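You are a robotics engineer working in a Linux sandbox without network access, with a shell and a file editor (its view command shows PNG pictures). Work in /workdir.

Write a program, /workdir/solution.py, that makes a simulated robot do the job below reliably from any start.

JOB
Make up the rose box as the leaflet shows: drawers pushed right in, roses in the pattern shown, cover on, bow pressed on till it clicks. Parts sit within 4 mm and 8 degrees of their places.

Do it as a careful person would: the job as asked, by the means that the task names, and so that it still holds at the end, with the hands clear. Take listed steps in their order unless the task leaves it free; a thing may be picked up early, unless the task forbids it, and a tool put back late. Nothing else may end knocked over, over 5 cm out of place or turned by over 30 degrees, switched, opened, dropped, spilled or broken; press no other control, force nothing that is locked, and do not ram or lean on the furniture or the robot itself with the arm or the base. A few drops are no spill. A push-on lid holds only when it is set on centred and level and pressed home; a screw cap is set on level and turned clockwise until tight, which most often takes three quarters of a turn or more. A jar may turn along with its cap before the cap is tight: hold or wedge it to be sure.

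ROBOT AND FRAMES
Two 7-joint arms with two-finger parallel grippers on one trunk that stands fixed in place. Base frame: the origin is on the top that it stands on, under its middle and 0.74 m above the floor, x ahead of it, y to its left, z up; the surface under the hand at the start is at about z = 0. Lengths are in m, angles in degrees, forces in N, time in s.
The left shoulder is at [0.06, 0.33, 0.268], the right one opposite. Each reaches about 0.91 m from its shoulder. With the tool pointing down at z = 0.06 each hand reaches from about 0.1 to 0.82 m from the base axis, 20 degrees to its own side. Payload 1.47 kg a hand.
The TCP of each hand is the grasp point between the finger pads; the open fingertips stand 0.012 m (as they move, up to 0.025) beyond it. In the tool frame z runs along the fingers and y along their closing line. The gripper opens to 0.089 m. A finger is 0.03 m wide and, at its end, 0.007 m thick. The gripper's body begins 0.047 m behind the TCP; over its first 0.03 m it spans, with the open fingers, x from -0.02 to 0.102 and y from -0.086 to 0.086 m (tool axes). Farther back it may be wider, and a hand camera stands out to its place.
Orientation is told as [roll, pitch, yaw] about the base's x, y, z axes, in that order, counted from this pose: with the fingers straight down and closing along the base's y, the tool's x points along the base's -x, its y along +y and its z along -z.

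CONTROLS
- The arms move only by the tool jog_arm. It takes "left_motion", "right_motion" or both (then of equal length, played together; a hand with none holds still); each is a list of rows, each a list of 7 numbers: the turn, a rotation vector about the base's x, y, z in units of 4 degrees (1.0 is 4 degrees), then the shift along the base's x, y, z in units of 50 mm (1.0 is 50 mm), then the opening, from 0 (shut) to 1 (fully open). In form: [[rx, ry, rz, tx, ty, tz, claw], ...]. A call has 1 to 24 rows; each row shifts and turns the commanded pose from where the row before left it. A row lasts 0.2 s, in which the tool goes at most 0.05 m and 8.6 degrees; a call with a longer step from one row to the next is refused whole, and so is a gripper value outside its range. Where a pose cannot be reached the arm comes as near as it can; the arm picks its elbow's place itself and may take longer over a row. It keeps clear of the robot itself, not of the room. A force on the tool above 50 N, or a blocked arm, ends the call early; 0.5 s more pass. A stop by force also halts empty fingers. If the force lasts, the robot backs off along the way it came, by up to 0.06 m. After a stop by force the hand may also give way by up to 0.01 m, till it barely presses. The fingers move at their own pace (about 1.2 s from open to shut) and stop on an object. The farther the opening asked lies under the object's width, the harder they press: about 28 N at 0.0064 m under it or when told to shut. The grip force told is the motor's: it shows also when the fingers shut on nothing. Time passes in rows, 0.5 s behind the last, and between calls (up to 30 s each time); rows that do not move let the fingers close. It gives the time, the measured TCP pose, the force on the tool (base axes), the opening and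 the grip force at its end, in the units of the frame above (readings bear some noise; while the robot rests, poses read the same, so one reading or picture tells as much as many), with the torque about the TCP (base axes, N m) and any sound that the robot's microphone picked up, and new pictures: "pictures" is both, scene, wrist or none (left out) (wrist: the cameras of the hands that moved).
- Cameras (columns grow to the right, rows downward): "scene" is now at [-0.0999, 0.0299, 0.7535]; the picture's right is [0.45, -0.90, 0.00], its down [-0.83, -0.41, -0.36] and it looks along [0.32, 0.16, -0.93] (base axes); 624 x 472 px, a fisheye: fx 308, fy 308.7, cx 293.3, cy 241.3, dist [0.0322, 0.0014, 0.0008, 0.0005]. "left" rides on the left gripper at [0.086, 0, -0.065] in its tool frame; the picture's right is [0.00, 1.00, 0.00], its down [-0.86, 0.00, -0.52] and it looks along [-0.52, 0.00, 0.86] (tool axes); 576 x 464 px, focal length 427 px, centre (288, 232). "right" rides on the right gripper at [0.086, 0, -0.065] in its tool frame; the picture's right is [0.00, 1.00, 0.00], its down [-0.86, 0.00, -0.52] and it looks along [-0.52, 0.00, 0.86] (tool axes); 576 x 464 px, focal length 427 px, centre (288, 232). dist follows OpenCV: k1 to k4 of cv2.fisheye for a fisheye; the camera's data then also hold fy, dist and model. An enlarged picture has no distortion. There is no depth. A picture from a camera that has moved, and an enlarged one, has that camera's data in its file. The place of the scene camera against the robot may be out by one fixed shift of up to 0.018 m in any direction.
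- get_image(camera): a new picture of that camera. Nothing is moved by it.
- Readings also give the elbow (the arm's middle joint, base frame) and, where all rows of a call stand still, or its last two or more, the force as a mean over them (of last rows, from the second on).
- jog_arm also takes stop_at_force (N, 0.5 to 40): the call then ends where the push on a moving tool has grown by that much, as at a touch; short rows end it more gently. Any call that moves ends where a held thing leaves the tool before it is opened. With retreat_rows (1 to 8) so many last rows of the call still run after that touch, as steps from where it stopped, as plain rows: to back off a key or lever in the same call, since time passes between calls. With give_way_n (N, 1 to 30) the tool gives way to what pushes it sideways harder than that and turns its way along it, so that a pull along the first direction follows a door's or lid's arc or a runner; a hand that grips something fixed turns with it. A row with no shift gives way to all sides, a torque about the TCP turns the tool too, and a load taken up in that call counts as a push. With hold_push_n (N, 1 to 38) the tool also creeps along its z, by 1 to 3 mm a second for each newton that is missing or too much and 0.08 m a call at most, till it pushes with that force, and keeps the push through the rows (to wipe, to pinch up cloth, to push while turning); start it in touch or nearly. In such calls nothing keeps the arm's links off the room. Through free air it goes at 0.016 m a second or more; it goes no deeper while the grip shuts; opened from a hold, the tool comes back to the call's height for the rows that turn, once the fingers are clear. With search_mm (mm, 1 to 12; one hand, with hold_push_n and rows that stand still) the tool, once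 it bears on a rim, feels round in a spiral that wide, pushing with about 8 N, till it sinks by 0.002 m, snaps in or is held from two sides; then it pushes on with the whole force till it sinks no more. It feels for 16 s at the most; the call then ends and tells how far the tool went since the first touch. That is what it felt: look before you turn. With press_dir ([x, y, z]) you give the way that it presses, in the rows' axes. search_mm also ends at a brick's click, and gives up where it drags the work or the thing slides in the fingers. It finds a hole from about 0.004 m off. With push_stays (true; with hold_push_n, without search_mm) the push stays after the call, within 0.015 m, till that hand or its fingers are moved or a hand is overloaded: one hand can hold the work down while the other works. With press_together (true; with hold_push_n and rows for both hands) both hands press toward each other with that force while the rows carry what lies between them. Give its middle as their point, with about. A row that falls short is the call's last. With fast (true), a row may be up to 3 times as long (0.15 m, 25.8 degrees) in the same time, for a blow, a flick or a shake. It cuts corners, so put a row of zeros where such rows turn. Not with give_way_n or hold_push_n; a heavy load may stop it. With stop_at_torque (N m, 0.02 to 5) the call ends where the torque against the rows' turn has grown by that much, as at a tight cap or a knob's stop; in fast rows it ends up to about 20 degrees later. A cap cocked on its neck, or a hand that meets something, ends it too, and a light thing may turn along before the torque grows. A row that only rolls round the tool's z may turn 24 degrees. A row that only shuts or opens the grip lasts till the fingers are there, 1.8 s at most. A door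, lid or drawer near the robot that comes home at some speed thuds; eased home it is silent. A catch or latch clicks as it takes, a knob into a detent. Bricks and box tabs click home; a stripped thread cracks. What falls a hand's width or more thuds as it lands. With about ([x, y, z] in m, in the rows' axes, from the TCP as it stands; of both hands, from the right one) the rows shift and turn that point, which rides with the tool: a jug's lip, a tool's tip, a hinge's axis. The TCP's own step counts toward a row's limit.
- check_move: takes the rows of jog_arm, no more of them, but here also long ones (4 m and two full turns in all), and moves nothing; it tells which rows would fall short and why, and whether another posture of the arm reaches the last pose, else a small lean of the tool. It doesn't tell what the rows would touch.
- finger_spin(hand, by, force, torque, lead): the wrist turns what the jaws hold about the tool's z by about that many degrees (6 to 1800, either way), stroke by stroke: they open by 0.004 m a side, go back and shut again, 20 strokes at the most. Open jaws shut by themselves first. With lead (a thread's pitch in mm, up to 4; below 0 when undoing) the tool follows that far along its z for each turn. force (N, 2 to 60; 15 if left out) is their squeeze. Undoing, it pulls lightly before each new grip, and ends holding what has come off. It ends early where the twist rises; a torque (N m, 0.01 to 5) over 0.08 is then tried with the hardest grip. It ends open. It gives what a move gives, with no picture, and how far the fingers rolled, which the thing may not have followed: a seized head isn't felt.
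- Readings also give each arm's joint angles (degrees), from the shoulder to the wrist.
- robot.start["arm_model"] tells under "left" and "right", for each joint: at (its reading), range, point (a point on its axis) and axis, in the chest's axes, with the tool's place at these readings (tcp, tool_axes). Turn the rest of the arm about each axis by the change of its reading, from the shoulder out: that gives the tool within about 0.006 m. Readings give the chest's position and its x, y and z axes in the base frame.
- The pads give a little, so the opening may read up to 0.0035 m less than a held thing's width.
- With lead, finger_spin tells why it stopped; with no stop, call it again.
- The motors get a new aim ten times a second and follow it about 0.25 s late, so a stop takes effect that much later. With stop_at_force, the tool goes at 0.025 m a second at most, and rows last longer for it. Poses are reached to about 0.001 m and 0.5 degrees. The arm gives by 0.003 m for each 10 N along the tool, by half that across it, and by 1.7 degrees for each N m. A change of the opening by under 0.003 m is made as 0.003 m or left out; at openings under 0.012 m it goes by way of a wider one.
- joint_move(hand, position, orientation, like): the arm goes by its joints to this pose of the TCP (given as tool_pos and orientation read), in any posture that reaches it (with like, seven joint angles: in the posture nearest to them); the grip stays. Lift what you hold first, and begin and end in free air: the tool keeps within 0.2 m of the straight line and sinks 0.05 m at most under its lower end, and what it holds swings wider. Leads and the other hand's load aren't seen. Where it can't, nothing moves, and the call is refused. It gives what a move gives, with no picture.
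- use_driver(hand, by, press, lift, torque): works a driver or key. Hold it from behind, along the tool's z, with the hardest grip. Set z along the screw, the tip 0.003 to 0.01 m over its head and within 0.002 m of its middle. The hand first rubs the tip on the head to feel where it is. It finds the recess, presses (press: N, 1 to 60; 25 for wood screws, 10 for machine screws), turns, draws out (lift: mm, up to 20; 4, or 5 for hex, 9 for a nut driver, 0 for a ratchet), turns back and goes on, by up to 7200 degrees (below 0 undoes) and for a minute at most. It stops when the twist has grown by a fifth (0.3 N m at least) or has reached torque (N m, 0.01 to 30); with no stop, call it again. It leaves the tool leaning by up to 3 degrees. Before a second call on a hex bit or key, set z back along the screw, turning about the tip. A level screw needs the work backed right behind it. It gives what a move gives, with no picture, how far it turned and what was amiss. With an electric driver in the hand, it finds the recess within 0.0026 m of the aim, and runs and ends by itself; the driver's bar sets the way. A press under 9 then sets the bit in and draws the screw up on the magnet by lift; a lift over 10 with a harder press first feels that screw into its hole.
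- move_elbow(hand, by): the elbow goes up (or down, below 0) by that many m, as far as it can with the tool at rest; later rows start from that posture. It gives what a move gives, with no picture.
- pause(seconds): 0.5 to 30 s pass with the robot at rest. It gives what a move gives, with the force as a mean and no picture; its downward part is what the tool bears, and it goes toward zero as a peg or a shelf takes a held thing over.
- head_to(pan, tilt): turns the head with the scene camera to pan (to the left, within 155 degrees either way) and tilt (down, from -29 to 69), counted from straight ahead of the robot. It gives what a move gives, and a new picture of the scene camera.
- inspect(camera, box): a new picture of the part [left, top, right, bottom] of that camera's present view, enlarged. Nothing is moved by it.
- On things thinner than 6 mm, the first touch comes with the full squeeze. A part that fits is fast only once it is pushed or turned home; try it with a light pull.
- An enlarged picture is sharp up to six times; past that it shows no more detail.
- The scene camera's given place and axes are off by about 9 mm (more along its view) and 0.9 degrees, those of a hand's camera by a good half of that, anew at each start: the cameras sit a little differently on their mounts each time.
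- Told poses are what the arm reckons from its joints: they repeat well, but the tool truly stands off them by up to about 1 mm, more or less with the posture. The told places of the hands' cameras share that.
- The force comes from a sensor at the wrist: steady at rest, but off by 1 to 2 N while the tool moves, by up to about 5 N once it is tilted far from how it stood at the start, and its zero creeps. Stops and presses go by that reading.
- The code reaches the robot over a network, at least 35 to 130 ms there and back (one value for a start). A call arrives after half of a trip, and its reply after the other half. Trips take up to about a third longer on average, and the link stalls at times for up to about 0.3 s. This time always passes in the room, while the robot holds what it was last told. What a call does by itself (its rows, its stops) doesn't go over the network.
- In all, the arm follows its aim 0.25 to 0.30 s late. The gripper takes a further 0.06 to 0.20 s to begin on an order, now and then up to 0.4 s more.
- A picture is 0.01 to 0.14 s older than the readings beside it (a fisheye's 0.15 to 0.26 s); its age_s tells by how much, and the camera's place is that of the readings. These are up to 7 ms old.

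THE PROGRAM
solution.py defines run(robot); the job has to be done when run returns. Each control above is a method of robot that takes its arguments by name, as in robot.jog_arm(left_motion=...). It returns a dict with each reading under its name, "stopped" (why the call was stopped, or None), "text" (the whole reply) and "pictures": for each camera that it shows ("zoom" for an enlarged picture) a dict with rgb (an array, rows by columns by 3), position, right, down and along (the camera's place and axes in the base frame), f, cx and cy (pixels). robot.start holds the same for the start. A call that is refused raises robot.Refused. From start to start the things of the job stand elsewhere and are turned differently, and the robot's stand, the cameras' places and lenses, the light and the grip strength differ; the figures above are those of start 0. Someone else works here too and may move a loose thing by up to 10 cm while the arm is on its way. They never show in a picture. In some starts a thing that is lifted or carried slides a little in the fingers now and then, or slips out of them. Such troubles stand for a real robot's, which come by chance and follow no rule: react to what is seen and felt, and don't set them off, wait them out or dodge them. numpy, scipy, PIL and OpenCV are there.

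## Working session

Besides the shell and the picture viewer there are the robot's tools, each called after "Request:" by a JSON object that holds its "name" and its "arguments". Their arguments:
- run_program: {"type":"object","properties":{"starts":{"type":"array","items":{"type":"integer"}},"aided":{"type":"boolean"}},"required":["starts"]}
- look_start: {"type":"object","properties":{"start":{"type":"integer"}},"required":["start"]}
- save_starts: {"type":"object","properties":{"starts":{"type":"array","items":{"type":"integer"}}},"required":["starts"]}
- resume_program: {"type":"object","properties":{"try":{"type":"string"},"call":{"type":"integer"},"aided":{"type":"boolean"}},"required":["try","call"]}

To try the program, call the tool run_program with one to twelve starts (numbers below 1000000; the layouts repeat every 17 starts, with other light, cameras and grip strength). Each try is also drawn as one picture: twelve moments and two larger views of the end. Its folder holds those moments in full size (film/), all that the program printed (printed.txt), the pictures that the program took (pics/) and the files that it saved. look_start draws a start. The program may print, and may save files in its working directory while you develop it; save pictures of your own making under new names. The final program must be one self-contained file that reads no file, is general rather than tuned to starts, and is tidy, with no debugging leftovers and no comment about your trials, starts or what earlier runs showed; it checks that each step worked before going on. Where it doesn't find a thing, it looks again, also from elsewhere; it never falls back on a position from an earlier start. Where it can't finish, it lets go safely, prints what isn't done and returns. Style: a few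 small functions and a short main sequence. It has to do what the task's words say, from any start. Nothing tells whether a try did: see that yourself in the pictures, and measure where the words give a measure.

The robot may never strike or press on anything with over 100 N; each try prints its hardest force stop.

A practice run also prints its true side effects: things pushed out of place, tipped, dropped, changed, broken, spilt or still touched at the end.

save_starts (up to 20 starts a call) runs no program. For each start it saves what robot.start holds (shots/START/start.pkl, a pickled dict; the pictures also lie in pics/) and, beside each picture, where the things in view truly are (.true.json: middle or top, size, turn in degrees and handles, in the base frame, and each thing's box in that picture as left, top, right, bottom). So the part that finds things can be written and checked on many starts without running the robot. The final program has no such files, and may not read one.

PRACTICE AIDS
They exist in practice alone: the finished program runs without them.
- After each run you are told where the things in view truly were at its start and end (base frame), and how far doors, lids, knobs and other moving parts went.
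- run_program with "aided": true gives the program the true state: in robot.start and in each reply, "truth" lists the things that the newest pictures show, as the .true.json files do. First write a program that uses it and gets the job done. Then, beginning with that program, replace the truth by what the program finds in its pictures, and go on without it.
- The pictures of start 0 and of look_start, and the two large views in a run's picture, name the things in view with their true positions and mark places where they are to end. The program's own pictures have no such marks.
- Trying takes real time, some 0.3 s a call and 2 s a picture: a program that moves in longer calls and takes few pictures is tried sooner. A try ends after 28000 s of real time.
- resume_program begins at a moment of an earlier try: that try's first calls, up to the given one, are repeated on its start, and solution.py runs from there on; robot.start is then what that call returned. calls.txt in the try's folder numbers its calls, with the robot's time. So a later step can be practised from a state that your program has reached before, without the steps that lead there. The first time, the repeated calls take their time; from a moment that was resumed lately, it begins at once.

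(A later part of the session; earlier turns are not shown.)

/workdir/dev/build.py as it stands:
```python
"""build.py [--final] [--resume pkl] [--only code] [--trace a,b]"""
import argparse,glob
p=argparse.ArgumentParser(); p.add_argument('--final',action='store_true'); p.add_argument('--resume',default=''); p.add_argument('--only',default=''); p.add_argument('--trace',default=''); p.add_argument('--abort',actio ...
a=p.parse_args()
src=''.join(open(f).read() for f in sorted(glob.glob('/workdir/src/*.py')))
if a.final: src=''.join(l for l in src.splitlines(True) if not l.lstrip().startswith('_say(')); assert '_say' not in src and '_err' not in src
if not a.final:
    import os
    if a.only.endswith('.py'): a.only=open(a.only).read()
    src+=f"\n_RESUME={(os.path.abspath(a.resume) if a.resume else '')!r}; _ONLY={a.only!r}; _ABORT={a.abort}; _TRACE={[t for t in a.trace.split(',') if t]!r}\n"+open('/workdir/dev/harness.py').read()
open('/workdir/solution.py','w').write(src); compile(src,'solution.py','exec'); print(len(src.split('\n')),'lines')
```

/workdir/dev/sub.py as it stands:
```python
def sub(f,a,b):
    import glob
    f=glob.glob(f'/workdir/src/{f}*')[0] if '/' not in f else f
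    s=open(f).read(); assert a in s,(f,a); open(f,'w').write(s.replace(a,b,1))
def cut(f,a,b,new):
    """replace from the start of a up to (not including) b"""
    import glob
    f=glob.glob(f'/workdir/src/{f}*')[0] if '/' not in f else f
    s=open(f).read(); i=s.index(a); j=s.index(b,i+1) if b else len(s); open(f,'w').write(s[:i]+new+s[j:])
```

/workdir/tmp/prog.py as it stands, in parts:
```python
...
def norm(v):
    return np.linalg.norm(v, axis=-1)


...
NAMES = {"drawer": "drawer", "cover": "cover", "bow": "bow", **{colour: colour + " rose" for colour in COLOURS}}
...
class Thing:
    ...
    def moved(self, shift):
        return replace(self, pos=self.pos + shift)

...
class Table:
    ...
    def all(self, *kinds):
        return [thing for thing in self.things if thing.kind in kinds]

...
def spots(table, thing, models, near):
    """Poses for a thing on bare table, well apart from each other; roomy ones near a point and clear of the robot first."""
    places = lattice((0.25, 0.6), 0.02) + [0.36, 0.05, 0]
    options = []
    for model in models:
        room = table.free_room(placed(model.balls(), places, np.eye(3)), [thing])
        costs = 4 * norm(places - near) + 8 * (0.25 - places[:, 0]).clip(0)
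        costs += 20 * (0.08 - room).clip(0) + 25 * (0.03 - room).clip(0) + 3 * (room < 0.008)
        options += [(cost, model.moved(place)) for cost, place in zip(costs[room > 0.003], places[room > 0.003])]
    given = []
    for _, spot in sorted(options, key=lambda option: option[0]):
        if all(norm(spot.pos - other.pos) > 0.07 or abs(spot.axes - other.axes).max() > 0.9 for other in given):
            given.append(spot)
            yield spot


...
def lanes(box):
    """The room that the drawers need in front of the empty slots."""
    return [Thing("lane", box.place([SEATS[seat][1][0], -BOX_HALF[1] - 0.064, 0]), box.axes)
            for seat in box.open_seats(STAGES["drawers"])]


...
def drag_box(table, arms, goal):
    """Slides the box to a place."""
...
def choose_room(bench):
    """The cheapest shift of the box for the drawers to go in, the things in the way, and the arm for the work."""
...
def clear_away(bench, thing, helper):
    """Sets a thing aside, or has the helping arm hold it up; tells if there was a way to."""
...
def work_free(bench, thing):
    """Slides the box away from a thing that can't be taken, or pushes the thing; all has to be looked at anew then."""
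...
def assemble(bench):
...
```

```bash
cd /workdir; cat src/50_fitting.py src/60_room.py src/90_main.py
```

```text
# ---------------------------------------------------------------- fitting the parts

LANE, LET_GO = 0.107, 0.041  # how far out of its seat a drawer is set down, and let go


def seat_moves(arm, held, seat):
    """Moves that show the box to the hand's camera and then bring the held part to its seat."""
    box, moves = arm.table.box, []
    part, out = box.seat(seat), -box.axes[:, 1]
    for pos, axes in tool_poses(held, part):
        upright = tool_axes(heading(-axes[:, 0]))
        if part.kind == "drawer":
            sighting = aimed(upright, box.place([SEATS[seat][1][0], 0, FOAM_Z]), 0.3, 20)
            way = [pos + LANE * out + 0.08 * UP, pos + LANE * out, pos + LET_GO * out]
        elif part.is_rose:
            sighting, way = aimed(upright, box.place(HOLES[seat]), 0.21, 18), [pos + 0.04 * UP, pos]
        elif part.kind == "cover":
            sighting, way = aimed(axes, box.place([0, 0, FOAM_Z]), 0.3, 20), [pos + 0.07 * UP, pos]
        else:
            sighting, way = aimed(upright, part.pos + 0.02 * UP, 0.2, 14), [pos + 0.04 * UP, pos]
        if lean(axes) < (58 if arm.held else 47):  # a plan leaves some slack
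            moves.append(Move(arm, [sighting] + [(place, axes) for place in way], 0,
                              0.042 if part.is_rose else GRIPS[part.kind].wide, held))
    return moves


def look_at_box(table, arms, yaws=range(0, 360, 30)):
    return track_box(table, look(look_moves(arms, table.box.place([0, 0, FOAM_Z]), 0.25, yaws=yaws)))[0]


def check_box(arm, view):
    """The box as it is known, if a picture that is half hidden by a large part shows it still there."""
    box = arm.table.box
    seen = refine([view], Thing("veiled box", box.pos, box.axes) if arm.held.kind == "cover" else box, 0.12)
    off = norm(seen.place(HOLES) - box.place(HOLES)).mean()
    _say('check_box', round(off, 4), round(seen.score, 2))
    if off > 0.01:
        arm.table.update(box, replace(box, pos=seen.pos, axes=seen.axes))
        raise Trouble("the box is not where it was")
    return box


def note_drawer(table, arms, seat, knob):
    """Looks at the box, and notes by how much a drawer whose knob ends at a point stands out of its seat."""
    box = look_at_box(table, arms)
    across, along, _ = box.seat(seat).local(knob) + [0, DRAWER_HALF[1] + KNOB, 0]
    _say('drawer out', round(-along, 4), round(across, 4))
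    box.ajar[seat] = -along
    if abs(across) > 0.015 or -along > 0.09:
        box.filled.remove(seat)
        del box.ajar[seat]
        raise Trouble("a drawer has missed its slot")


def set_level(arm, pos, axes):
    """Stands the held drawer on the table; if it has tipped in the fingers, it is let down and gripped anew."""
    arm.feel(pos - 0.009 * UP, axes)
    if not -0.007 < arm.pos[2] - pos[2] < 0.02:
        raise Trouble("the drawer does not come down on the table")
    if arm.pos[2] > pos[2] + 0.002:
        _say('regrip', round(arm.pos[2] - pos[2], 4))
        held = arm.held
        arm.release(0.064)
        arm.go(pos, axes)
        arm.held = held
        arm.set_gap(GRIPS["drawer"].tight)


def fit_drawer(arm, seat, axes):
    """Slides the held drawer half way into its slot."""
    box = check_box(arm, arm.view())
    home, axes = tool_pose(arm.held, box.seat(seat))
    out = -box.axes[:, 1]
    arm.go(home + LANE * out + 0.08 * UP, axes)
    set_level(arm, at_height(home + LANE * out, home[2] - SLOT_Z), axes)
    home = at_height(home, arm.pos[2] + SLOT_Z + 0.001)
    arm.go(home + LANE * out, axes)
    if arm.feel(home + LET_GO * out, axes, force=8):
        arm.feel(home + LANE * out, axes, force=8)
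        raise Trouble("the drawer jams")
    box.filled.add(seat)
    box.ajar[seat] = LET_GO
    drawer = arm.release(0.067)
    arm.go(arm.pos + 0.11 * UP, step=0.015)
    arm.set_gap(FULL_GAP)
    note_drawer(arm.table, [arm], seat, drawer.place([0, -DRAWER_HALF[1] - KNOB, 0]))


def push_moves(arms, box, seat):
    """Moves that bring shut fingers down behind the knob of a drawer and push it home."""
    out = -box.axes[:, 1]
    end = at_height(box.seat(seat).place([0, -DRAWER_HALF[1] - KNOB - FINGER_HALF, 0]), 0.012)
    start = end + (box.ajar[seat] + 0.012) * out
    for arm, side, nod in product(arms, (90, -90), (0, 12, -12, 24, -24)):
        axes = tool_axes(box.yaw + side, nod)
        yield Move(arm, [(tip - 0.022 * axes[:, 2], axes) for tip in (start + 0.12 * UP, start, end)], 0.05 * abs(nod), 0)


def push_drawer(table, arms, seat):
    """Pushes a drawer by its knob until the box slides along with it."""
    for attempt in range(3):
        move = begin(push_moves(arms, table.box, seat))
        if not move:
            raise Trouble("there is no way to push a drawer in")
        arm, out, (above, axes), (start, _), (end, _) = move.arm, -table.box.axes[:, 1], *move.poses
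        arm.set_gap(0)
        arm.go(start + 0.075 * UP, axes)
        if arm.feel(start, axes):
            raise Trouble("something stands behind a drawer")
        arm.feel(end - 0.006 * out, axes, force=10, step=0.004)
        knob = arm.pos + 0.022 * axes[:, 2] - FINGER_HALF * out
        arm.go(arm.pos + 0.015 * out, step=0.01)
        arm.go(at_height(arm.pos, above[2]))
        arm.set_gap(FULL_GAP)
        note_drawer(table, [arm], seat, knob)
        if table.box.ajar[seat] < 0.0025 + 0.0005 * attempt:
            del table.box.ajar[seat]
            return
    raise Trouble("a drawer does not go right in")


def aim_rose(arm, tip, axes):
    """Notes where the held rose's stem ends, and gives the tool's axes, near these, that stand it upright."""
    stem = unit(arm.held.pos - tip)
    arm.held = replace(arm.held, pos=tip + HEAD_TO_TIP * stem, axes=turning(arm.held.axes[:, 2], stem) @ arm.held.axes)
    spin = Rotation.from_matrix(turning(axes @ stem, UP)).as_rotvec()
    return Rotation.from_rotvec(spin * ramp(np.degrees(norm(spin)), 3, 8)).as_matrix() @ axes


def plant_rose(arm, seat, axes):
    """Sticks the held rose into its hole; where its stem meets the foam, the height tells how to aim better."""
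    table, sighting = arm.table, (arm.pos, arm.axes)
    view = arm.view()
    known = table.box
    box, holes = track_box(table, view)
    if norm(box.pos - known.pos) > 0.015:
        raise Trouble("the box has been moved")
    hole = at_height(holes.get(seat, box.place(HOLES[seat])), FOAM_Z)
    seen = find_stem_tip(view, arm.load)
    tip = (seen - arm.pos) @ arm.axes if seen is not None else arm.held.place([0, 0, -HEAD_TO_TIP])
    _say('tip', (tip * 1000).round(1), (arm.held.place([0, 0, -HEAD_TO_TIP]) * 1000).round(1), seen is not None, seat in holes, len(holes), _held(arm))
    for offset in ((0, 0), (0, 0), (-3, 0), (3, 0), (0, 3), (0, -3)):
        axes = aim_rose(arm, tip, axes)
        above = hole - axes @ (tip + np.r_[offset, 0] / 1000)
        arm.go(above + 0.012 * UP, axes)
        arm.feel(above - (STEM + 0.004) * UP, axes)
        if 0.006 < above[2] - arm.pos[2] < STEM - 0.004:  # the stem rubs in its hole
            arm.feel(above - (STEM + 0.004) * UP, axes, force=6)
        depth = above[2] - arm.pos[2]
        _say('depth', round(depth, 4), arm.readings[arm.side + '_ft_force'])
        if depth > 0.015:
            break
        ray = tip - CAMERA_PLACE
        tip = tip + ray * np.clip(depth - 0.001, -0.005, 0.005) / (axes @ ray)[2]
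        arm.go(arm.pos + (0.01 + max(depth, 0)) * UP)
    else:
        raise Trouble("a rose does not find its hole")
    box.filled.add(seat)
    arm.release(0.042)
    arm.go(arm.pos + 0.04 * UP, step=0.01)
    arm.go(*sighting)
    foam = arm.view().sample("foam", square(box.seat(seat).pos, 5, 0.002)).mean()
    _say('planted', round(foam, 2))
    if foam > 0.4:
        box.filled.remove(seat)
        raise Trouble("a rose does not stand in its hole")


def nest_cover(arm, goal, corner):
    """Lowers one corner of the held cover beside the foam, draws it against the foam, and lets the rest down."""
    signs = np.r_[corner, 0]
    point = signs * np.r_[FOAM_HALF, 0]

    def pose(out, height, tilt):
        axes = goal.axes @ turn("XY", -3.2 * tilt * signs[1], 2.5 * tilt * signs[0])
        place = goal.place(point + out * signs) + height * UP - axes @ point
        return tool_pose(arm.held, replace(goal, pos=place, axes=axes))

    for step in ((0.003, 0.014, 1), (0.003, 0.002, 1), (-0.004, 0.002, 1), (-0.003, 0.003, 0), (-0.003, -0.005, 0)):
        arm.feel(*pose(*step), force=5, step=0.004)
        _say('nest', step, (arm.pos - pose(*step)[0]).round(4))
    return goal.moved(-0.003 * goal.axes @ signs)


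def put_cover(arm, seat, axes):
    """Puts the held cover on, and feels with the open fingers whether its top is as low as it should be."""
    view, grip = arm.view(), GRIPS["cover"]
    box = check_box(arm, view)
    guesses = [arm.load.turned(angle).moved(-sag * UP)
               for angle, sag in product(np.arange(-10, 10.1, 0.5), (-0.0015, 0, 0.0015, 0.003, 0.0045, 0.006))]
    seen = search([View(arm.camera, view.picture)], guesses, 0.001, 0.0012)[0]
    _say('cover in hand', _err(seen), _err(arm.load), _held(arm))
    if seen.score > 0.06:
        arm.held = seen.seen_from(arm.pos, arm.axes)
    goal = max((box.seat(seat), box.seat(seat).turned(180)), key=lambda goal: goal.axes[:, 0] @ arm.load.axes[:, 0])
    arm.go(*tool_pose(arm.held, goal.moved(0.06 * UP)))
    for corner in ((1, 1), (-1, -1), (1, -1)):
        goal = nest_cover(arm, goal, corner)
        cover = arm.release(grip.wide)
        arm.feel(arm.pos - 0.016 * UP, force=5)
        top = arm.lowest()
        _say('cover top', round(top, 4))
        if top < goal.pos[2] + COVER_Z + 0.002:
            arm.table.update(box, box.moved(goal.pos - box.seat(seat).pos)).filled.add(seat)
            return arm.go(arm.pos + 0.09 * UP, step=0.015)
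        arm.go(arm.pos + 0.004 * UP)
        arm.set_gap(grip.tight)
        arm.held = replace(cover, pos=at_height(cover.pos, top - COVER_Z)).seen_from(arm.pos, arm.axes)
        arm.feel(arm.pos + 0.015 * UP, force=10)
    raise Trouble("the cover does not go down")


def press_home(arm, **options):
    """Presses down harder and harder until something has clicked."""
    for force in (20, 30, 38):
        if not arm.clicked:
            arm.jog(rows=8, hold_push_n=force, press_dir=[0, 0, -1], **options)
            _say('press', force, arm.pos, arm.readings[arm.side + '_ft_force'])


def put_bow(arm, seat, axes):
    """Feels the held bow onto the cover's peg and presses it till it clicks, with the shut fingers if need be."""
    box, view = arm.table.box, arm.view()
    peg = refine([view], Thing("peg", box.seat(COVER).pos), 0.02)
    seen = peg if peg.score > 0.5 else refine([view], box.seat(COVER), 0.02)
    shift = seen.pos - box.seat(COVER).pos
    _say('peg', shift.round(4), peg.score, _held(arm))
    if seen.score < 0.1 or norm(shift) > 0.01:
        raise Trouble("the box is not where it was")
    pos = box.seat(seat).pos + shift / 2 - axes @ arm.held.pos
    arm.go(pos + 0.03 * UP, axes)
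    arm.clicked = False
    arm.feel(pos - 0.004 * UP, axes)
    _say('bow', (arm.pos - pos).round(4), arm.readings[arm.side + '_ft_force'])
    press_home(arm, search_mm=6)
    _say('bow', (arm.pos - pos).round(4), arm.readings[arm.side + '_ft_force'])
    if not arm.clicked and arm.pos[2] > pos[2] + 0.01:
        raise Trouble("the bow does not find its peg")
    bow = arm.release(GRIPS["bow"].wide)
    arm.go(arm.pos + 0.04 * UP, step=0.015)
    if not arm.clicked:
        arm.set_gap(0)
        arm.go(at_height(bow.pos, arm.pos[2]), tool_axes(heading(-axes[:, 0])))
        arm.feel(arm.pos - 0.04 * UP)
        press_home(arm)
    if not arm.clicked:
        raise Trouble("the bow does not click")
    box.filled.add(seat)
    arm.go(arm.pos + 0.05 * UP, step=0.015)


FITTERS = {"drawer": fit_drawer, "cover": put_cover, "bow": put_bow, **dict.fromkeys(COLOURS, plant_rose)}


# ---------------------------------------------------------------- room for the drawers

def lanes(box):
    """The room that the drawers need in front of the empty slots."""
    return [Thing("lane", box.place([SEATS[seat][1][0], -BOX_HALF[1] - 0.064, 0]), box.axes)
            for seat in box.open_seats(STAGES["drawers"])]


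def drag_moves(arms, box, shift):
    """Moves that set open fingers on the foam and slide the box along the table."""
    top = box.place([0, 0, FOAM_Z + finger_reach(FULL_GAP)])
    return [Move(arm, [(place, tool_axes(yaw)) for place in (top + 0.09 * UP, top, top + shift)])
            for arm, yaw in product(arms, range(0, 360, 30))]


def drag_box(table, arms, goal):
    """Slides the box to a place."""
    table.box_place = table.box.pos if table.box_place is None else table.box_place
    for _ in range(3):
        box = look_at_box(table, arms)
        shift = goal - box.pos
        move = norm(shift) > 0.008 and begin(drag_moves(arms, box, shift), [box])
        if not move:
            return
        arm, (top, axes) = move.arm, move.poses[1]
        arm.set_gap(FULL_GAP)
        arm.go(top + 0.02 * UP, axes)
        if not arm.feel(top - 0.008 * UP) or arm.pos[2] > top[2] + 0.008:
            raise Trouble("the fingers miss the top of the box")
        arm.jog(rows=4, hold_push_n=10)
        arm.jog(arm.pos + shift * (1 + 0.004 / norm(shift)), step=0.006, hold_push_n=10)
        table.update(box, box.moved(shift))
        arm.go(at_height(arm.pos, top[2] + 0.09))


def clearings(table):
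    """Shifts of the box, each with a cost and with the loose things that are then in the way; the cheapest first."""
    box, shifts = table.box, lattice((0.18, 0.18), 0.015)
    front = placed(np.vstack([lane.balls() for lane in lanes(box)]), shifts, np.eye(3))
    body = placed(box.balls()[::2], shifts[:, None] * np.linspace(0.25, 1, 4)[:, None], np.eye(3))
    body, moved = body.reshape(len(shifts), -1, 4), norm(shifts) > 0.001
    costs = 12 * norm(shifts) + 1.0 * moved
    loose = [thing for thing in table.things if thing.kind in NAMES and table.floor(thing.pos) != RACK_Z]
    for balls, counts in ((front, True), (body, moved)):
        costs += np.where(counts & (table.free_room(balls, loose + [box]) < 0.002), np.inf, 0)
    blocks = np.zeros((len(shifts), len(loose)), bool)
    for i, thing in enumerate(loose):
        fingers = [Block(thing.place(GRIPS["drawer"].point), (0.05, 0.01, 0.03), thing.axes)] * (thing.kind == "drawer")
        near = clearance(box.balls(), thing.solids() + fingers).min()
        blocks[:, i] = moved & (clearance(body, thing.solids() + fingers).min(1) < min(0.015, near))
        blocks[:, i] |= (thing.kind != "drawer") & (clearance(front, thing.solids()).min(1) < 0.012)
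        costs += blocks[:, i] * {"cover": 3.0, "drawer": 1.5, "bow": 1.5}.get(thing.kind, 2.0)
    for i in np.argsort(costs)[:np.isfinite(costs).sum()]:
        yield costs[i], shifts[i], [thing for thing, blocking in zip(loose, blocks[i]) if blocking]


def drawer_cost(arm, shift, blockers):
    """What it costs an arm to fit the drawers once the box is shifted and some things are out of the way."""
    table, box = arm.table, arm.table.box
    drawers, moves = table.all("drawer"), []
    if norm(shift) > 0.001:
        moves.append(best_move(drag_moves([arm], box, shift), blockers + [box]))
    shifted = table.update(box, box.moved(shift))
    for seat in box.open_seats(STAGES["drawers"]):
        options = [replace(move, cost=cost) for cost, held in holds(Thing("drawer", MIDDLE))
                   for move in seat_moves(arm, held, seat)]
        moves.append(all(moves) and best_move(options, blockers + drawers))
    table.update(shifted, box)
    far = sum(norm((drawer.pos - SHOULDER[arm.side])[:2]) > 0.72 for drawer in drawers)
    return sum(move.cost - 1 for move in moves) + 4 * far if all(moves) else np.inf


def choose_room(bench):
    """The cheapest shift of the box for the drawers to go in, the things in the way, and the arm for the work."""
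    best, tried = None, []
    bench.table.reserved = []
    for cost, shift, blockers in clearings(bench.table):
        if len(tried) > 30 or (best and best[0] < cost + 1):
            break
        if all(norm(shift - other) > 0.025 for other in tried):
            tried.append(shift)
            for arm in bench.free_arms:
                total = cost + drawer_cost(arm, shift, blockers)
                best = (total, shift, blockers, arm) if total < (best[0] if best else np.inf) else best
    if not best:
        raise Trouble("there is no room for the drawers to go in")
    _say('room', round(best[0], 1), best[1].round(3), _fmt(best[2]), best[3].side, len(tried))
    return best[1:]


def clear_away(bench, thing, helper):
    """Sets a thing aside, or has the helping arm hold it up; tells if there was a way to."""
    lifting = not helper.held and good_plan(plans([helper], thing, [thing], put_moves))
    if not (lifting and thing.is_rose) and set_aside(bench, thing, onward=False):
        return True
    if lifting:
        take(lifting)
    return bool(lifting)


def make_room(bench):
    """Takes things out of the way and shifts the box, so that the drawers can go in."""
    (shift, blockers, worker), box = choose_room(bench), bench.table.box
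    bench.table.reserved = [box.moved(share * shift) for share in (0, 0.5, 1)] + lanes(box.moved(shift))
    blockers.sort(key=lambda thing: thing.kind not in ("drawer", "bow"))
    while blockers:
        cleared = next((thing for thing in blockers if clear_away(bench, thing, worker.other)), None)
        if not cleared:
            work_free(bench, blockers[0])
        blockers.remove(cleared)
    if norm(shift) > 0.001:
        drag_box(bench.table, [worker], box.pos + shift)


def work_free(bench, thing):
    """Slides the box away from a thing that can't be taken, or pushes the thing; all has to be looked at anew then."""
    table, box, arms = bench.table, bench.table.box, bench.free_arms
    table.reserved = []
    beside = lanes(box) and clearance(thing.balls(), box.solids()).min() < 0.05
    for shift in sorted(lattice((0.06, 0.06), 0.02), key=norm)[1:] if beside else ():
        shifted = table.update(box, box.moved(shift))
        helps = table.free_room(shifted.balls(), [shifted]) > 0.002 and can_take(arms, thing, [thing])
        table.update(shifted, box)
        if helps:
            drag_box(table, arms, shifted.pos + 0.005 * unit(shift))
            break
    else:
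        nudge(table, arms, thing)
    raise Trouble(f"a {NAMES[thing.kind]} had to be worked free")


def restore_room(bench):
    """Slides the box back to where it stood, if the way is free."""
    table = bench.table
    table.reserved = []
    if table.box_place is not None:
        shift = table.box_place - table.box.pos
        way = placed(table.box.balls(), shift * np.linspace(0.25, 1, 4)[:, None], np.eye(3))
        free = np.cumprod(clearance(way, table.solids([table.box])).min(1) > 0.002).sum() / 4
        if free * norm(shift) > 0.025:
            drag_box(table, bench.free_arms, table.box.pos + free * shift)
        table.box_place = None


# ---------------------------------------------------------------- the job

def fit(arm, seats):
    """Fits the part that an arm holds into one of the seats; tells if the arm could get there."""
    for seat in seats_for(arm.held, seats):
        move = begin(seat_moves(arm, arm.held, seat))
        if move:
            FITTERS[arm.held.kind](arm, seat, move.poses[-1][1])
            return True
    return False


def fetch(bench, seats):
    """Takes a part for one of the seats, the most awkward first, or else moves one to a better place."""
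    table = bench.table
    parts = [thing for thing in table.things if seats_for(thing, seats)]
    loose = [part for part in parts if table.floor(part.pos) != RACK_Z]
    awkward = [part for part in loose if part.tilt > 10
               and all(other.tilt > 10 or norm(other.pos - part.pos) > 0.14 for other in loose)]
    parts.sort(key=lambda part: (part not in awkward, part not in loose, part.tilt > 10, norm(part.pos - table.box.pos)))
    if not parts:
        raise Trouble(f"no {NAMES[SEATS[seats[0]][0]]} is to be seen")
    for part in parts:
        plan = good_plan(plans(bench.free_arms, part, seats_for(part, seats), seat_moves))
        if plan and plan.cost > 7 and set_aside(bench, part, worst=plan.cost + 0.5):
            return
        if plan:
            _say('plan', _err(part), plan.arm.side, plan.goal, round(plan.cost, 1), round(lean(plan.held.axes * -1)))
            if part.kind in ("drawer", "cover"):
                look_at_box(table, [plan.arm])
            if take(plan) and not fit(plan.arm, [plan.goal]):
                unload(plan.arm)
            return
    if len(bench.free_arms) == 1:
        unload(bench.free_arms[0].other)
    elif not any(set_aside(bench, part) for part in parts):
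        work_free(bench, parts[0])


def complete(bench, seats):
    """Fills the seats of one stage."""
    for _ in range(3 * len(seats) + 2):
        for seat in list(bench.table.box.ajar):
            push_drawer(bench.table, bench.free_arms, seat)
        empty = bench.table.box.open_seats(seats)
        if not empty:
            return
        holding = [arm for arm in bench.arms if arm.held]
        if not any(fit(arm, empty) for arm in holding):
            for arm in holding:
                if seats_for(arm.held, empty) or not bench.table.reserved:
                    unload(arm)
            fetch(bench, empty)
    raise Trouble("a part does not go to its seat")


def assemble(bench):
    if not bench.free_arms:
        unload(min(bench.arms, key=lambda arm: (arm.held.kind == "cover", arm.held.is_rose)))
    survey(bench)
    if lanes(bench.table.box):
        make_room(bench)
    complete(bench, STAGES["drawers"])
    restore_room(bench)
    for seats in STAGES.values():
        complete(bench, seats)


def back_off(bench):
    for arm in bench.arms:
        arm.rise(0.2)
        if not arm.held:
            arm.set_gap(FULL_GAP)


def empty_hands(bench):
    back_off(bench)
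    for arm in bench.arms:
        if arm.held:
            unload(arm)


def let_go(bench):
    """Lowers what the hands hold till it touches something, and lets go of it there."""
    for arm in bench.arms:
        if arm.held:
            arm.feel(at_height(arm.pos, 0.02))
            arm.release(GRIPS[arm.held.kind].wide)


def leave(bench):
    """Puts down what the hands still hold, and takes them out of the way."""
    for step in (empty_hands, empty_hands, let_go, back_off, Bench.rest):
        try:
            step(bench)
        except Trouble as trouble:
            print(f"While leaving: {trouble}.")


def run(robot):
    bench, setbacks = Bench(robot), Counter()
    while len(bench.filled) < len(SEATS) and setbacks[len(bench.filled)] < 8:
        try:
            back_off(bench)
            assemble(bench)
        except Trouble as trouble:
            print(f"Looking again: {trouble}.")
            setbacks[len(bench.filled)] += 1
            bench.table.failed += [bench.table.move] if bench.table.move else []
    leave(bench)
    undone = [name for name, seats in STAGES.items() if not bench.filled.issuperset(seats)]
    print(f"Not done: {', '.join(undone)}." if undone else "The rose box is made up.")
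```

```bash
cd /workdir; cat src/30_survey.py; cat dev/sub.py dev/ed.py 2>/dev/null | head -40
```

```text
# ---------------------------------------------------------------- looking over the table

class Bench:
    """The robot with its two arms and its scene camera, and what it knows of the table."""

    def __init__(self, robot):
        self.robot, self.table, self.camera = robot, Table(), Camera()
        readings = dict(robot.start)
        self.arms = [Arm(side, robot, readings, self.table) for side in ("right", "left")]
        self.arms[0].other, self.arms[1].other = self.arms[::-1]
        self.calibrated = False

    free_arms = property(lambda self: [arm for arm in self.arms if not arm.held])
    filled = property(lambda self: self.table.box.filled if self.table.box else set())

    def rest(self):
        for arm in sorted(self.arms, key=lambda arm: arm.pos[2]):
            arm.choose_home()
            arm.rest()

    def scene(self):
        """The table from above, joined from three enlarged pictures of the scene camera."""
        picture = self.robot.head_to(pan=10, tilt=58)["pictures"]["scene"]
        view, tiles = View(Camera(), picture), []
        for y in (-0.28, 0.14, 0.58):
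            ray = unit([0.36, y, 0] - view.eye) @ view.axes
            middle = view.centre + view.focal * np.arccos(ray[2]) * unit(ray[:2])
            box = np.r_[(middle - 145).clip(0), np.minimum(middle + 145, np.subtract(picture["rgb"].shape[1::-1], 1))]
            tiles.append(self.robot.inspect(camera="scene", box=box.astype(int).tolist())["pictures"]["zoom"])
        view = View(self.camera, flatten(tiles))
        hide_robot(view, self.arms)
        return view


def side_looks(arms, box, side):
    """Moves that show the box's top and its front (side 1) or its back (side -1)."""
    yaws = box.yaw + 90 * side + np.array([0, 15, -15, 30, -30])
    return look_moves(arms, box.place([0, -0.03 * side, 0.05]), 0.27, (52, 45), yaws)


def learn_box(bench):
    """Calibrates both hands' cameras on the holes of the box, and finds on which side its slots are."""
    table, evidence = bench.table, 0.0
    for arm in bench.arms:
        sightings = []
        for side in (0, 1, -1, 2):
            box = table.box
            if side in (1, -1):
                view = look(side_looks([arm], box, side))
            elif len(sightings) < 3:
                yaws = heading(arm.axes[:, 0]) + np.arange(-120, 121, 30) if side else range(0, 360, 30)
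                view = look(look_moves([arm], box.place([0, 0, FOAM_Z]), 0.25, (59, 50) if side else (88, 72), yaws))
            else:
                break
            box = view and refine([view], box, 0.12)
            holes = find_holes(view, box) if box else {}
            if len(holes) >= 6:
                sightings.append((view, list(holes), view.pixels(np.array(list(holes.values())))))
                box = table.update(table.box, calibrate(arm.camera, sightings, box))
            if box and box.score > 0.25:
                evidence += slot_evidence(view, box) - slot_evidence(view, box.turned(180))
    if evidence == 0:
        raise Trouble("the box and its slots are not to be seen")
    table.update(table.box, table.box.turned(0 if evidence > 0 else 180))
    bench.calibrated = True


def locate_leaflet(table, scene):
    leaflet = refine([scene], find(scene, Thing("leaflet", MIDDLE), 0.6, [0])[0], 0.04)
    table.things = [thing for thing in table.things if thing.kind != "leaflet"] + [refine([scene], leaflet)]


def locate_box(bench, scene):
    """Finds the box, and moves the scene camera's view to where the hands' cameras see it."""
    table = bench.table
    box = replace(table.box or Thing("box", MIDDLE), pos=MIDDLE)
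    table.things = [refine([scene], find(scene, box, 0.6, range(-90, 90, 3))[0])]
    rough = table.box
    locate_leaflet(table, scene)
    if not bench.calibrated:
        table.find_walls(scene)
        table.map_clutter([scene], keep=False)
        bench.rest()
        learn_box(bench)
    else:
        box, holes = track_box(table, look(look_moves(bench.arms, rough.place([0, 0, FOAM_Z]), 0.28)))
        box.filled.difference_update(holes)
    scene.camera.mount[3:6] += (table.box.pos - rough.pos) @ scene.told_axes
    locate_leaflet(table, scene)


def track_box(table, view, least=0.15):
    """Follows the box in a hand's picture; gives it, with the holes that show empty."""
    box = view and refine([view], table.box, 0.12)
    if not box or box.score < least:
        raise Trouble("the box is not where it was")
    holes = find_holes(view, box)
    return table.update(table.box, fit_to_holes(box, holes) if holes else box), holes


def sweep(bench, views, most):
    """Adds hands' pictures of those parts of the table that none of the views shows."""
    table = bench.table
    grid = table.grid + 0.03 * UP
    unseen = (clearance(np.insert(grid, 3, 0.015, -1), table.solids()) > 0) & (abs(grid[..., 0] - 0.28) < 0.3)
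    unseen &= np.min([norm(grid[..., :2] - shoulder[:2]) for shoulder in SHOULDER.values()], axis=0) < 0.7
    unseen &= norm(grid - table.box.pos) < 0.62
    for view in views:
        unseen &= view.sample("seen", grid) < 0.5
    for _ in range(most):
        patches = ndimage.binary_opening(unseen, np.ones((7, 7)))
        if not patches.any():
            return
        spot = grid[patches][ndimage.gaussian_filter(patches * 1.0, 14)[patches].argmax()]
        view = look(move for distance in (0.38, 0.3) for move in look_moves(bench.arms, spot, distance, (80, 65)))
        unseen &= norm(grid - spot) > 0.06
        if view:
            views.append(view)
            unseen &= ndimage.minimum_filter(view.sample("seen", grid), 5) < 0.5


def guesses_in(view, kind, table):
    """Where things of a kind may be in a view of the table."""
    middle = at_height(view.onto(view.eye + view.axes[:, 2], 0), 0) if view.picture["along"][2] > -1 else MIDDLE
    reach = 0.62 if middle is MIDDLE else 0.3
    if kind in COLOURS:
        return search([view], rose_poses(kind, middle, 0, 30), reach, 0.003, 7)
    if kind == "cover":
        pegs = search([view], [Thing("peg", middle)], reach, 0.002, 3)
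        return [find(view, Thing(kind, at_height(peg.pos, 0)), 0.012, range(-90, 90, 2))[0] for peg in pegs]
    yaws = {"drawer": range(-180, 180, 10), "rack": range(-90, 90, 4), "bow": [0]}[kind]
    on_top = find(view, table.box.seat(BOW), 0.08, yaws) if kind == "bow" and COVER in table.box.filled else []
    return on_top + find(view, Thing(kind, middle), reach, yaws, 3)


def sight(table, views, thing):
    """A thing as some close views show it, or None if it isn't there."""
    if thing.is_rose:
        seen = refine_rose(views, thing, table.floor)
    elif thing.kind == "cover":
        peg = refine(views, Thing("peg", thing.pos))  # unless a lamp's glare hides it
        seen = refine(views, thing) if peg.score < 0.6 else refine(views, replace(thing, pos=peg.pos), 0.003)
    else:
        seen = refine(views, thing)
    return seen if seen.score > LEAST_SCORE[thing.kind] else None


def examine(bench, views, guess):
    """Checks a guess in hands' pictures from close by, taken now if need be; a good one stands where none can be had."""
    middle = guess.pos if guess.is_rose else guess.pos + 0.03 * UP
    radius, distance = {"cover": (0.07, 0.3), "rack": (0.07, 0.32)}.get(guess.kind, (0.035, 0.25))
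    close = [view for view in views if norm(view.eye - middle) < distance + 0.09 and view.shows(middle, radius)
             and unit(view.eye - middle)[2] > 0.78]
    for needed in range(1, 3 if guess.is_rose and bench.table.floor(middle) != RACK_Z else 2):
        if len(close) < needed:
            yaws = heading(close[0].eye - middle) + np.arange(-90, 91, 30) if close else range(0, 360, 30)
            view = look(look_moves(bench.arms, middle, distance, (62, 72) if close else (88, 72, 59, 45), yaws))
            close += [view] * bool(view)
            views += [view] * bool(view)
        if not close:
            return guess if guess.score >= LEAST_SCORE[guess.kind] else None
        close.sort(key=lambda view: norm(view.eye - middle))
        guess = sight(bench.table, close[:needed], guess)
        if not guess:
            return None
    return guess


def gather(bench, views, kind, count, earlier):
    """Puts up to so many things of a kind on the table's list, trying the likeliest places first."""
    table = bench.table
    guesses = [guess for view in views for guess in guesses_in(view, kind, table)]
    guesses += [replace(thing, score=LEAST_SCORE[kind]) for thing in earlier if thing.kind == kind]
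    tried = []
    for guess in sorted(guesses, key=lambda guess: -guess.score):
        if len(table.all(kind)) >= count or len(tried) >= count + 3 or guess.score < 0.7 * LEAST_SCORE[kind]:
            break
        if is_new(table, guess) and all(norm(guess.pos - place) > 0.03 for place in tried):
            thing = examine(bench, views, guess)
            tried.append(guess.pos)
            if thing and is_new(table, thing):
                table.things.append(thing)


def is_new(table, thing):
    """Whether a thing could be at its place, given what is already known to be on the table."""
    kinds = COLOURS if thing.is_rose else [thing.kind]
    known = [other for other in table.things + table.box.contents() if other.kind in kinds]
    if any(norm((other.pos - thing.pos)[:2]) < 0.03 for other in known):
        return False
    leaflet = table.all("leaflet")[0].local(thing.pos)
    behind = leaflet[0] > 0.025 and abs(leaflet[1]) < 0.2
    return not behind and clearance(np.r_[thing.pos, 0], STAND + table.walls) > 0 and thing.pos[0] > -0.05


def wanted(bench):
    """How many things of each kind should be loose on the table."""
    counts = Counter(["rack"] + [SEATS[number][0] for number in bench.table.box.open_seats(range(len(SEATS)))])
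    counts.subtract(arm.held.kind for arm in bench.arms if arm.held)
    return {kind: counts[kind] for kind in ("rack", "cover", "drawer", "bow", "purple", "red", "white")}


def survey(bench):
    """Finds everything anew: first from above, then with the hands' cameras."""
    table, earlier, first = bench.table, bench.table.things, not bench.table.known.any()
    bench.rest()
    scene = bench.scene()
    locate_box(bench, scene)
    views, more = [scene], []
    sweep(bench, views, 4 * first)
    for thorough in (False, True):
        for kind, count in wanted(bench).items():
            if thorough and len(table.all(kind)) < count and not more:
                more = views[1:]
                sweep(bench, more, 10)
                views = [scene] + more
            if len(table.all(kind)) < count:
                table.map_clutter([scene], keep=False)
                gather(bench, views, kind, count, earlier)
    align(scene, [thing for thing in table.things if thing.kind != "leaflet"])
    locate_leaflet(table, scene)
    if first:
        table.find_walls(scene)
    table.map_clutter(views)
def sub(f,a,b):
    import glob
    f=glob.glob(f'/workdir/src/{f}*')[0] if '/' not in f else f
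    s=open(f).read(); assert a in s,(f,a); open(f,'w').write(s.replace(a,b,1))
def cut(f,a,b,new):
    """replace from the start of a up to (not including) b"""
    import glob
    f=glob.glob(f'/workdir/src/{f}*')[0] if '/' not in f else f
    s=open(f).read(); i=s.index(a); j=s.index(b,i+1) if b else len(s); open(f,'w').write(s[:i]+new+s[j:])
from sub import *
sub('17','rise.max() > 0.18','rise.max() > 0.25')
# sound
sub('20','''        self.home, self.resting = None, False
        self.camera''','''        self.home, self.resting = None, False
        self.clicked = False  # whether a click was heard in a move of this arm
        self.camera''')
sub('20','''        self.resting = False
        for arm in (self''','''        self.resting = False
        self.clicked |= any(sound in self.readings["text"].partition("heard")[2] for sound in ("snap", "click"))
        for arm in (self''')
cut('50','def press_home','def put_bow','''def press_home(arm, **options):
    """Presses down harder and harder until something has clicked."""
    for force in (20, 30, 38):
        if not arm.clicked:
            arm.jog(rows=8, hold_push_n=force, press_dir=[0, 0, -1], **options)
            _say('press', force, arm.pos, arm.readings[arm.side + '_ft_force'])


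''')
cut('50','''    arm.feel(pos - 0.004 * UP, axes)
    _say('bow',''','''    box.filled.add(seat)
    arm.go(arm.pos + 0.05''','''    arm.clicked = False
    arm.feel(pos - 0.004 * UP, axes)
    _say('bow', (arm.pos - pos).round(4), arm.readings[arm.side + '_ft_force'])
    press_home(arm, search_mm=6)
    _say('bow', (arm.pos - pos).round(4), arm.readings[arm.side + '_ft_force'])
    if not arm.clicked and arm.pos[2] > pos[2] + 0.01:
        raise Trouble("the bow does not find its peg")
    bow = arm.release(GRIPS["bow"].wide)
    arm.go(arm.pos + 0.04 * UP, step=0.015)
```

```bash
cd /workdir; cat dev/harness.py; cat dev/lg.sh
```

```text
# ================================================================ dev harness
import pickle as _pk, time as _time, os as _os, traceback as _tb
class _Proxy:
    def __init__(s, robot): s._r=robot; s.n=0; s.start=robot.start; s.Refused=robot.Refused; s.truth={}; s.t=0; s.texts=[]; s._note(robot.start)
    def _note(s,r):
        s.last=r.get('truth') or getattr(s,'__dict__').get('last',[])
        for a in r.get('truth') or []:
            s.truth={k:v for k,v in s.truth.items() if not (v['name']==a['name'] and (a['name'] not in('soap rose','soap drawer') or norm(np.subtract(v['centre'],a['centre']))<0.02))}
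            s.truth[id(a)]=a
        s.t=r.get('time',s.t)
    def __getattr__(s,name):
        f=getattr(s._r,name)
        def g(**k):
            s.n+=1
            try: r=f(**k)
            except s.Refused as e: _say('REFUSED',name,k.get('hand'),np.round(k.get('position',0),2),np.round(k.get('like',0)),str(e)[:60]); raise
            if r.get('pictures') and name in('get_image','inspect','head_to'): open('shots.txt','a').write(f'{s.n} ')
            s._note(r); side=k.get('hand') or ('left' if 'left_motion' in k else 'right' if 'right_motion' in k else None)
            if side:
                _pk.dump(dict(n=s.n,name=name,side=side,k=k,r={a:b for a,b in r.items() if a not in('pictures','text','truth')}),_MOVES); _MOVES.flush()
            for l in r['text'].split('\n'):
                if l.startswith(('left_','right_','chest','head','time','stops so far','hardest press')) or 'changed by as much' in l or 'picture' in l or not l.strip() or l.startswith('taken') or 'of its own' in l or 'joints allow' in l: continue
                _say('   text:',l[:160],loud='leant' in l or 'limit' in l)
            if _ABORT and ('leant' in r['text'] or 'blocked' in r['text']): raise SystemExit
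            return r
        return g
_R=None; _T0=_time.time()
_LOG=open('log.txt','w'); _MOVES=open('moves.pkl','wb')
def _say(*a,loud=False):
    print(f'[{_R.n} {_R.t:.0f}s]',*a,file=_LOG,flush=True)
    if loud: print(f'[{_R.n}]',*a,flush=True)
_NAME={'box':'rose box','drawer':'soap drawer','cover':'clear cover','bow':'dotted bow','rack':'rose carrier'}
def _err(t):
    s=f'{t.kind}({t.pos[0]:.3f},{t.pos[1]:.3f},{t.pos[2]:.3f} y{t.yaw:.0f}'+(f' t{t.tilt:.0f}' if t.tilt>1 else '')+f' s{t.score:.2f})'
    c=[a for a in _R.truth.values() if _NAME.get(t.kind,'soap rose' if t.is_rose else '')==a['name']]
    if not c: return s
    pos=t.place([0,-0.0065,0]) if t.kind=='drawer' else t.place([0,0,-0.0148]) if t.is_rose else t.pos
    a=min(c,key=lambda a:norm(a['centre'][:2]-pos[:2])); d=(pos[:2]-a['centre'][:2])*1000
    y='' if t.kind=='bow' else f" t{a['tilt']}" if t.is_rose else f" {wrap(t.yaw-a['yaw'],180 if t.kind in('cover','rack') else 360):.1f}"
    return s+f'<{d[0]:.1f},{d[1]:.1f}{y}>'
def _held(arm):
    t=arm.load; c=[a for a in _R.last if _NAME.get(t.kind,'soap rose')==a['name']]
    if not c: return ''
    a=min(c,key=lambda a:norm(a['centre']-t.pos)); return f"true {(1000*(a['centre']-arm.pos)@arm.axes).round(1)} t{a.get('tilt')} dyaw {wrap(a['yaw']-t.yaw,180):.1f}"
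def _fmt(a):
    if isinstance(a,Thing): return _err(a)
    if isinstance(a,Arm): return a.side
    if isinstance(a,Move): return f'Move({a.arm.side} c{a.cost:.1f} {a.poses[-1][0].round(3)} lean{np.degrees(np.arccos(-a.poses[-1][1][2,2])):.0f})'
    if isinstance(a,(list,tuple)): return '['+' '.join(_fmt(b) for b in a)+']'
    if isinstance(a,np.ndarray): return str(a.round(4))
    if isinstance(a,float): return f'{a:.4f}'
    if isinstance(a,dict): return '{%d}'%len(a)
    if isinstance(a,(int,str,bool,type(None))): return str(a)
    return ''
def _trace(name):
    if name not in globals(): return
    f=globals()[name]
    def g(*a,**k):
        r=f(*a,**k); _say(name,*[_fmt(b) for b in a if not isinstance(b,(list,Table))],'->',_fmt(r)); return r
    globals()[name]=g
_ti=Trouble.__init__
def _tinit(s,*a):
    _ti(s,*a); _say('TROUBLE',*a,'|',' < '.join(f'{f.name}:{f.lineno}' for f in _tb.extract_stack()[-2:-6:-1] if f.name!='g'))
Trouble.__init__=_tinit
def _save(bench,tag):
    r=bench.robot; rd=bench.arms[0].readings; rd.pop('pictures',None)
    for o in (bench,*bench.arms): o.robot=None
    _pk.dump(_plain(bench),open(f'state_{r.n}_{tag}.pkl','wb'))
    for o in (bench,*bench.arms): o.robot=r
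import sys as _sys, types as _ty
def _plain(b):
    m=_sys.modules.setdefault('prog',_ty.ModuleType('prog'))
    for c in (Bench,Table,Arm,Camera,Thing,Block,Move): c.__module__='prog'; setattr(m,c.__name__,c)
    return b
def _drawers():
    b=[a for a in _R.last if a['name']=='rose box']
    if b:
        B=Thing('box',np.array(b[0]['centre']),turn('Z',b[0]['yaw'])); d=[B.local(np.array(a['centre'])) for a in _R.last if a['name']=='soap drawer']
        d=[round(float(1000*(p[1]+0.0375)),1) for p in d if abs(p[0])<0.06 and abs(p[1])<0.07]
        if d: _say('drawers at',d)
def _checkpoint(name):
    if name not in globals(): return
    f=globals()[name]
    def g(bench,*a,**k):
        _say(f'== {name}',*[_fmt(b) for b in a],f'real {_time.time()-_T0:.0f} cpu {_time.process_time():.0f}'); _save(bench,name); _drawers(); return f(bench,*a,**k)
    globals()[name]=g
_survey=survey
def survey(bench):
    _save(bench,'survey'); _survey(bench); t=bench.table
    _say('surveyed walls',[round(float(abs(w.centre).max()-2),2) for w in t.walls],'missing',{k:n-len(t.all(k)) for k,n in wanted(bench).items() if n!=len(t.all(k))},f'real {_time.time()-_T0:.0f}s')
    open('surveys.txt','a').write(' '.join(_err(x) for x in t.things)+'\n'); _save(bench,'surveyed')
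for _n in _TRACE: _trace(_n)
for _n in ('fetch','make_room','restore_room'): _checkpoint(_n)
_run=run if 'run' in globals() else None
def run(robot):
    global _R, Bench, survey
    _R=_Proxy(robot)
    if _RESUME:
        _plain(None); b=_pk.load(open(_RESUME,'rb')); _R.n=int(_RESUME.split('state_')[1].split('_')[0])
        for o in (b,*b.arms): o.robot=_R
        for w in b.table.walls[:0]: pass
        b.arms[0].readings.update({k:v for k,v in robot.start.items() if k!='pictures'})
        init=Bench.__init__; Bench.__init__=lambda s,r: s.__dict__.update(b.__dict__)
        real=survey
        def survey(bench):
            global survey
            survey=real
            if 'survey.pkl' in _RESUME: real(bench)
    if _ONLY: exec(_ONLY,{**globals(),'bench':Bench(_R)})
    else:
        try: _run(_R)
        except SystemExit: pass
    _say(f'END real {_time.time()-_T0:.0f}s cpu {_time.process_time():.0f}s',loud=True)
#!/bin/bash
# lg.sh RUN from to [pattern to drop]
awk -F'[][ ]' -v a=${2:-0} -v b=${3:-99999} '$2>=a && $2<=b' /workdir/runs/$1*/log.txt | grep -v "${4:-REFUSED\|drawers at\|restore_room\| tip \| depth \| nest }" | cut -c1-175
```

```bash
cd /workdir/dev; cat > ed.py <<'EOF'
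from sub import *
sub('40','8 * (0.25 - places[:, 0]).clip(0)','8 * (abs(places[:, 0] - 0.375) - 0.125).clip(0)')
sub('40','roomy ones near a point and clear of the robot first.','roomy ones near a point and in easy reach first.')
cut('60','''    (shift, blockers, worker), box = choose_room''','def work_free','''    table = bench.table
    (shift, blockers, worker), box = choose_room(bench), table.box
    table.reserved = [box.moved(share * shift) for share in (0, 0.5, 1)] + lanes(box.moved(shift))
    for _ in range(len(blockers) + 2):
        blockers = [thing for thing in table.all(*NAMES) if any(norm(thing.pos - old.pos) < 0.015 for old in blockers)]
        blockers.sort(key=lambda thing: thing.kind not in ("drawer", "bow"))
        if blockers and not any(clear_away(bench, thing, worker.other) for thing in blockers):
            work_free(bench, blockers[0])
    if norm(shift) > 0.001:
        drag_box(table, [worker], box.pos + shift)


''')
sub('90','''            assemble(bench)
        except Trouble as trouble:''','''            assemble(bench)
        except (Trouble, robot.Refused) as trouble:''')
sub('90','''            step(bench)
        except Trouble as trouble:''','''            step(bench)
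        except (Trouble, bench.robot.Refused) as trouble:''')
EOF
python3 ed.py; cd ..; grep -n "^NAMES" -A3 src/*.py; python3 dev/build.py --abort
```

```text
src/16_things.py:27:NAMES = {"drawer": "drawer", "cover": "cover", "bow": "bow", **{colour: colour + " rose" for colour in COLOURS}}
src/16_things.py-28-SHEET = turn("Y", 30.5) @ np.array([[0, 0, 1], [0, 1, 0], [1, 0, 0]])  # from (up the leaflet, to its left, 0)
src/16_things.py-29-
src/16_things.py-30-# What each kind looks like: convex parts in its own axes, each with the channel that shows it.
2237 lines
```

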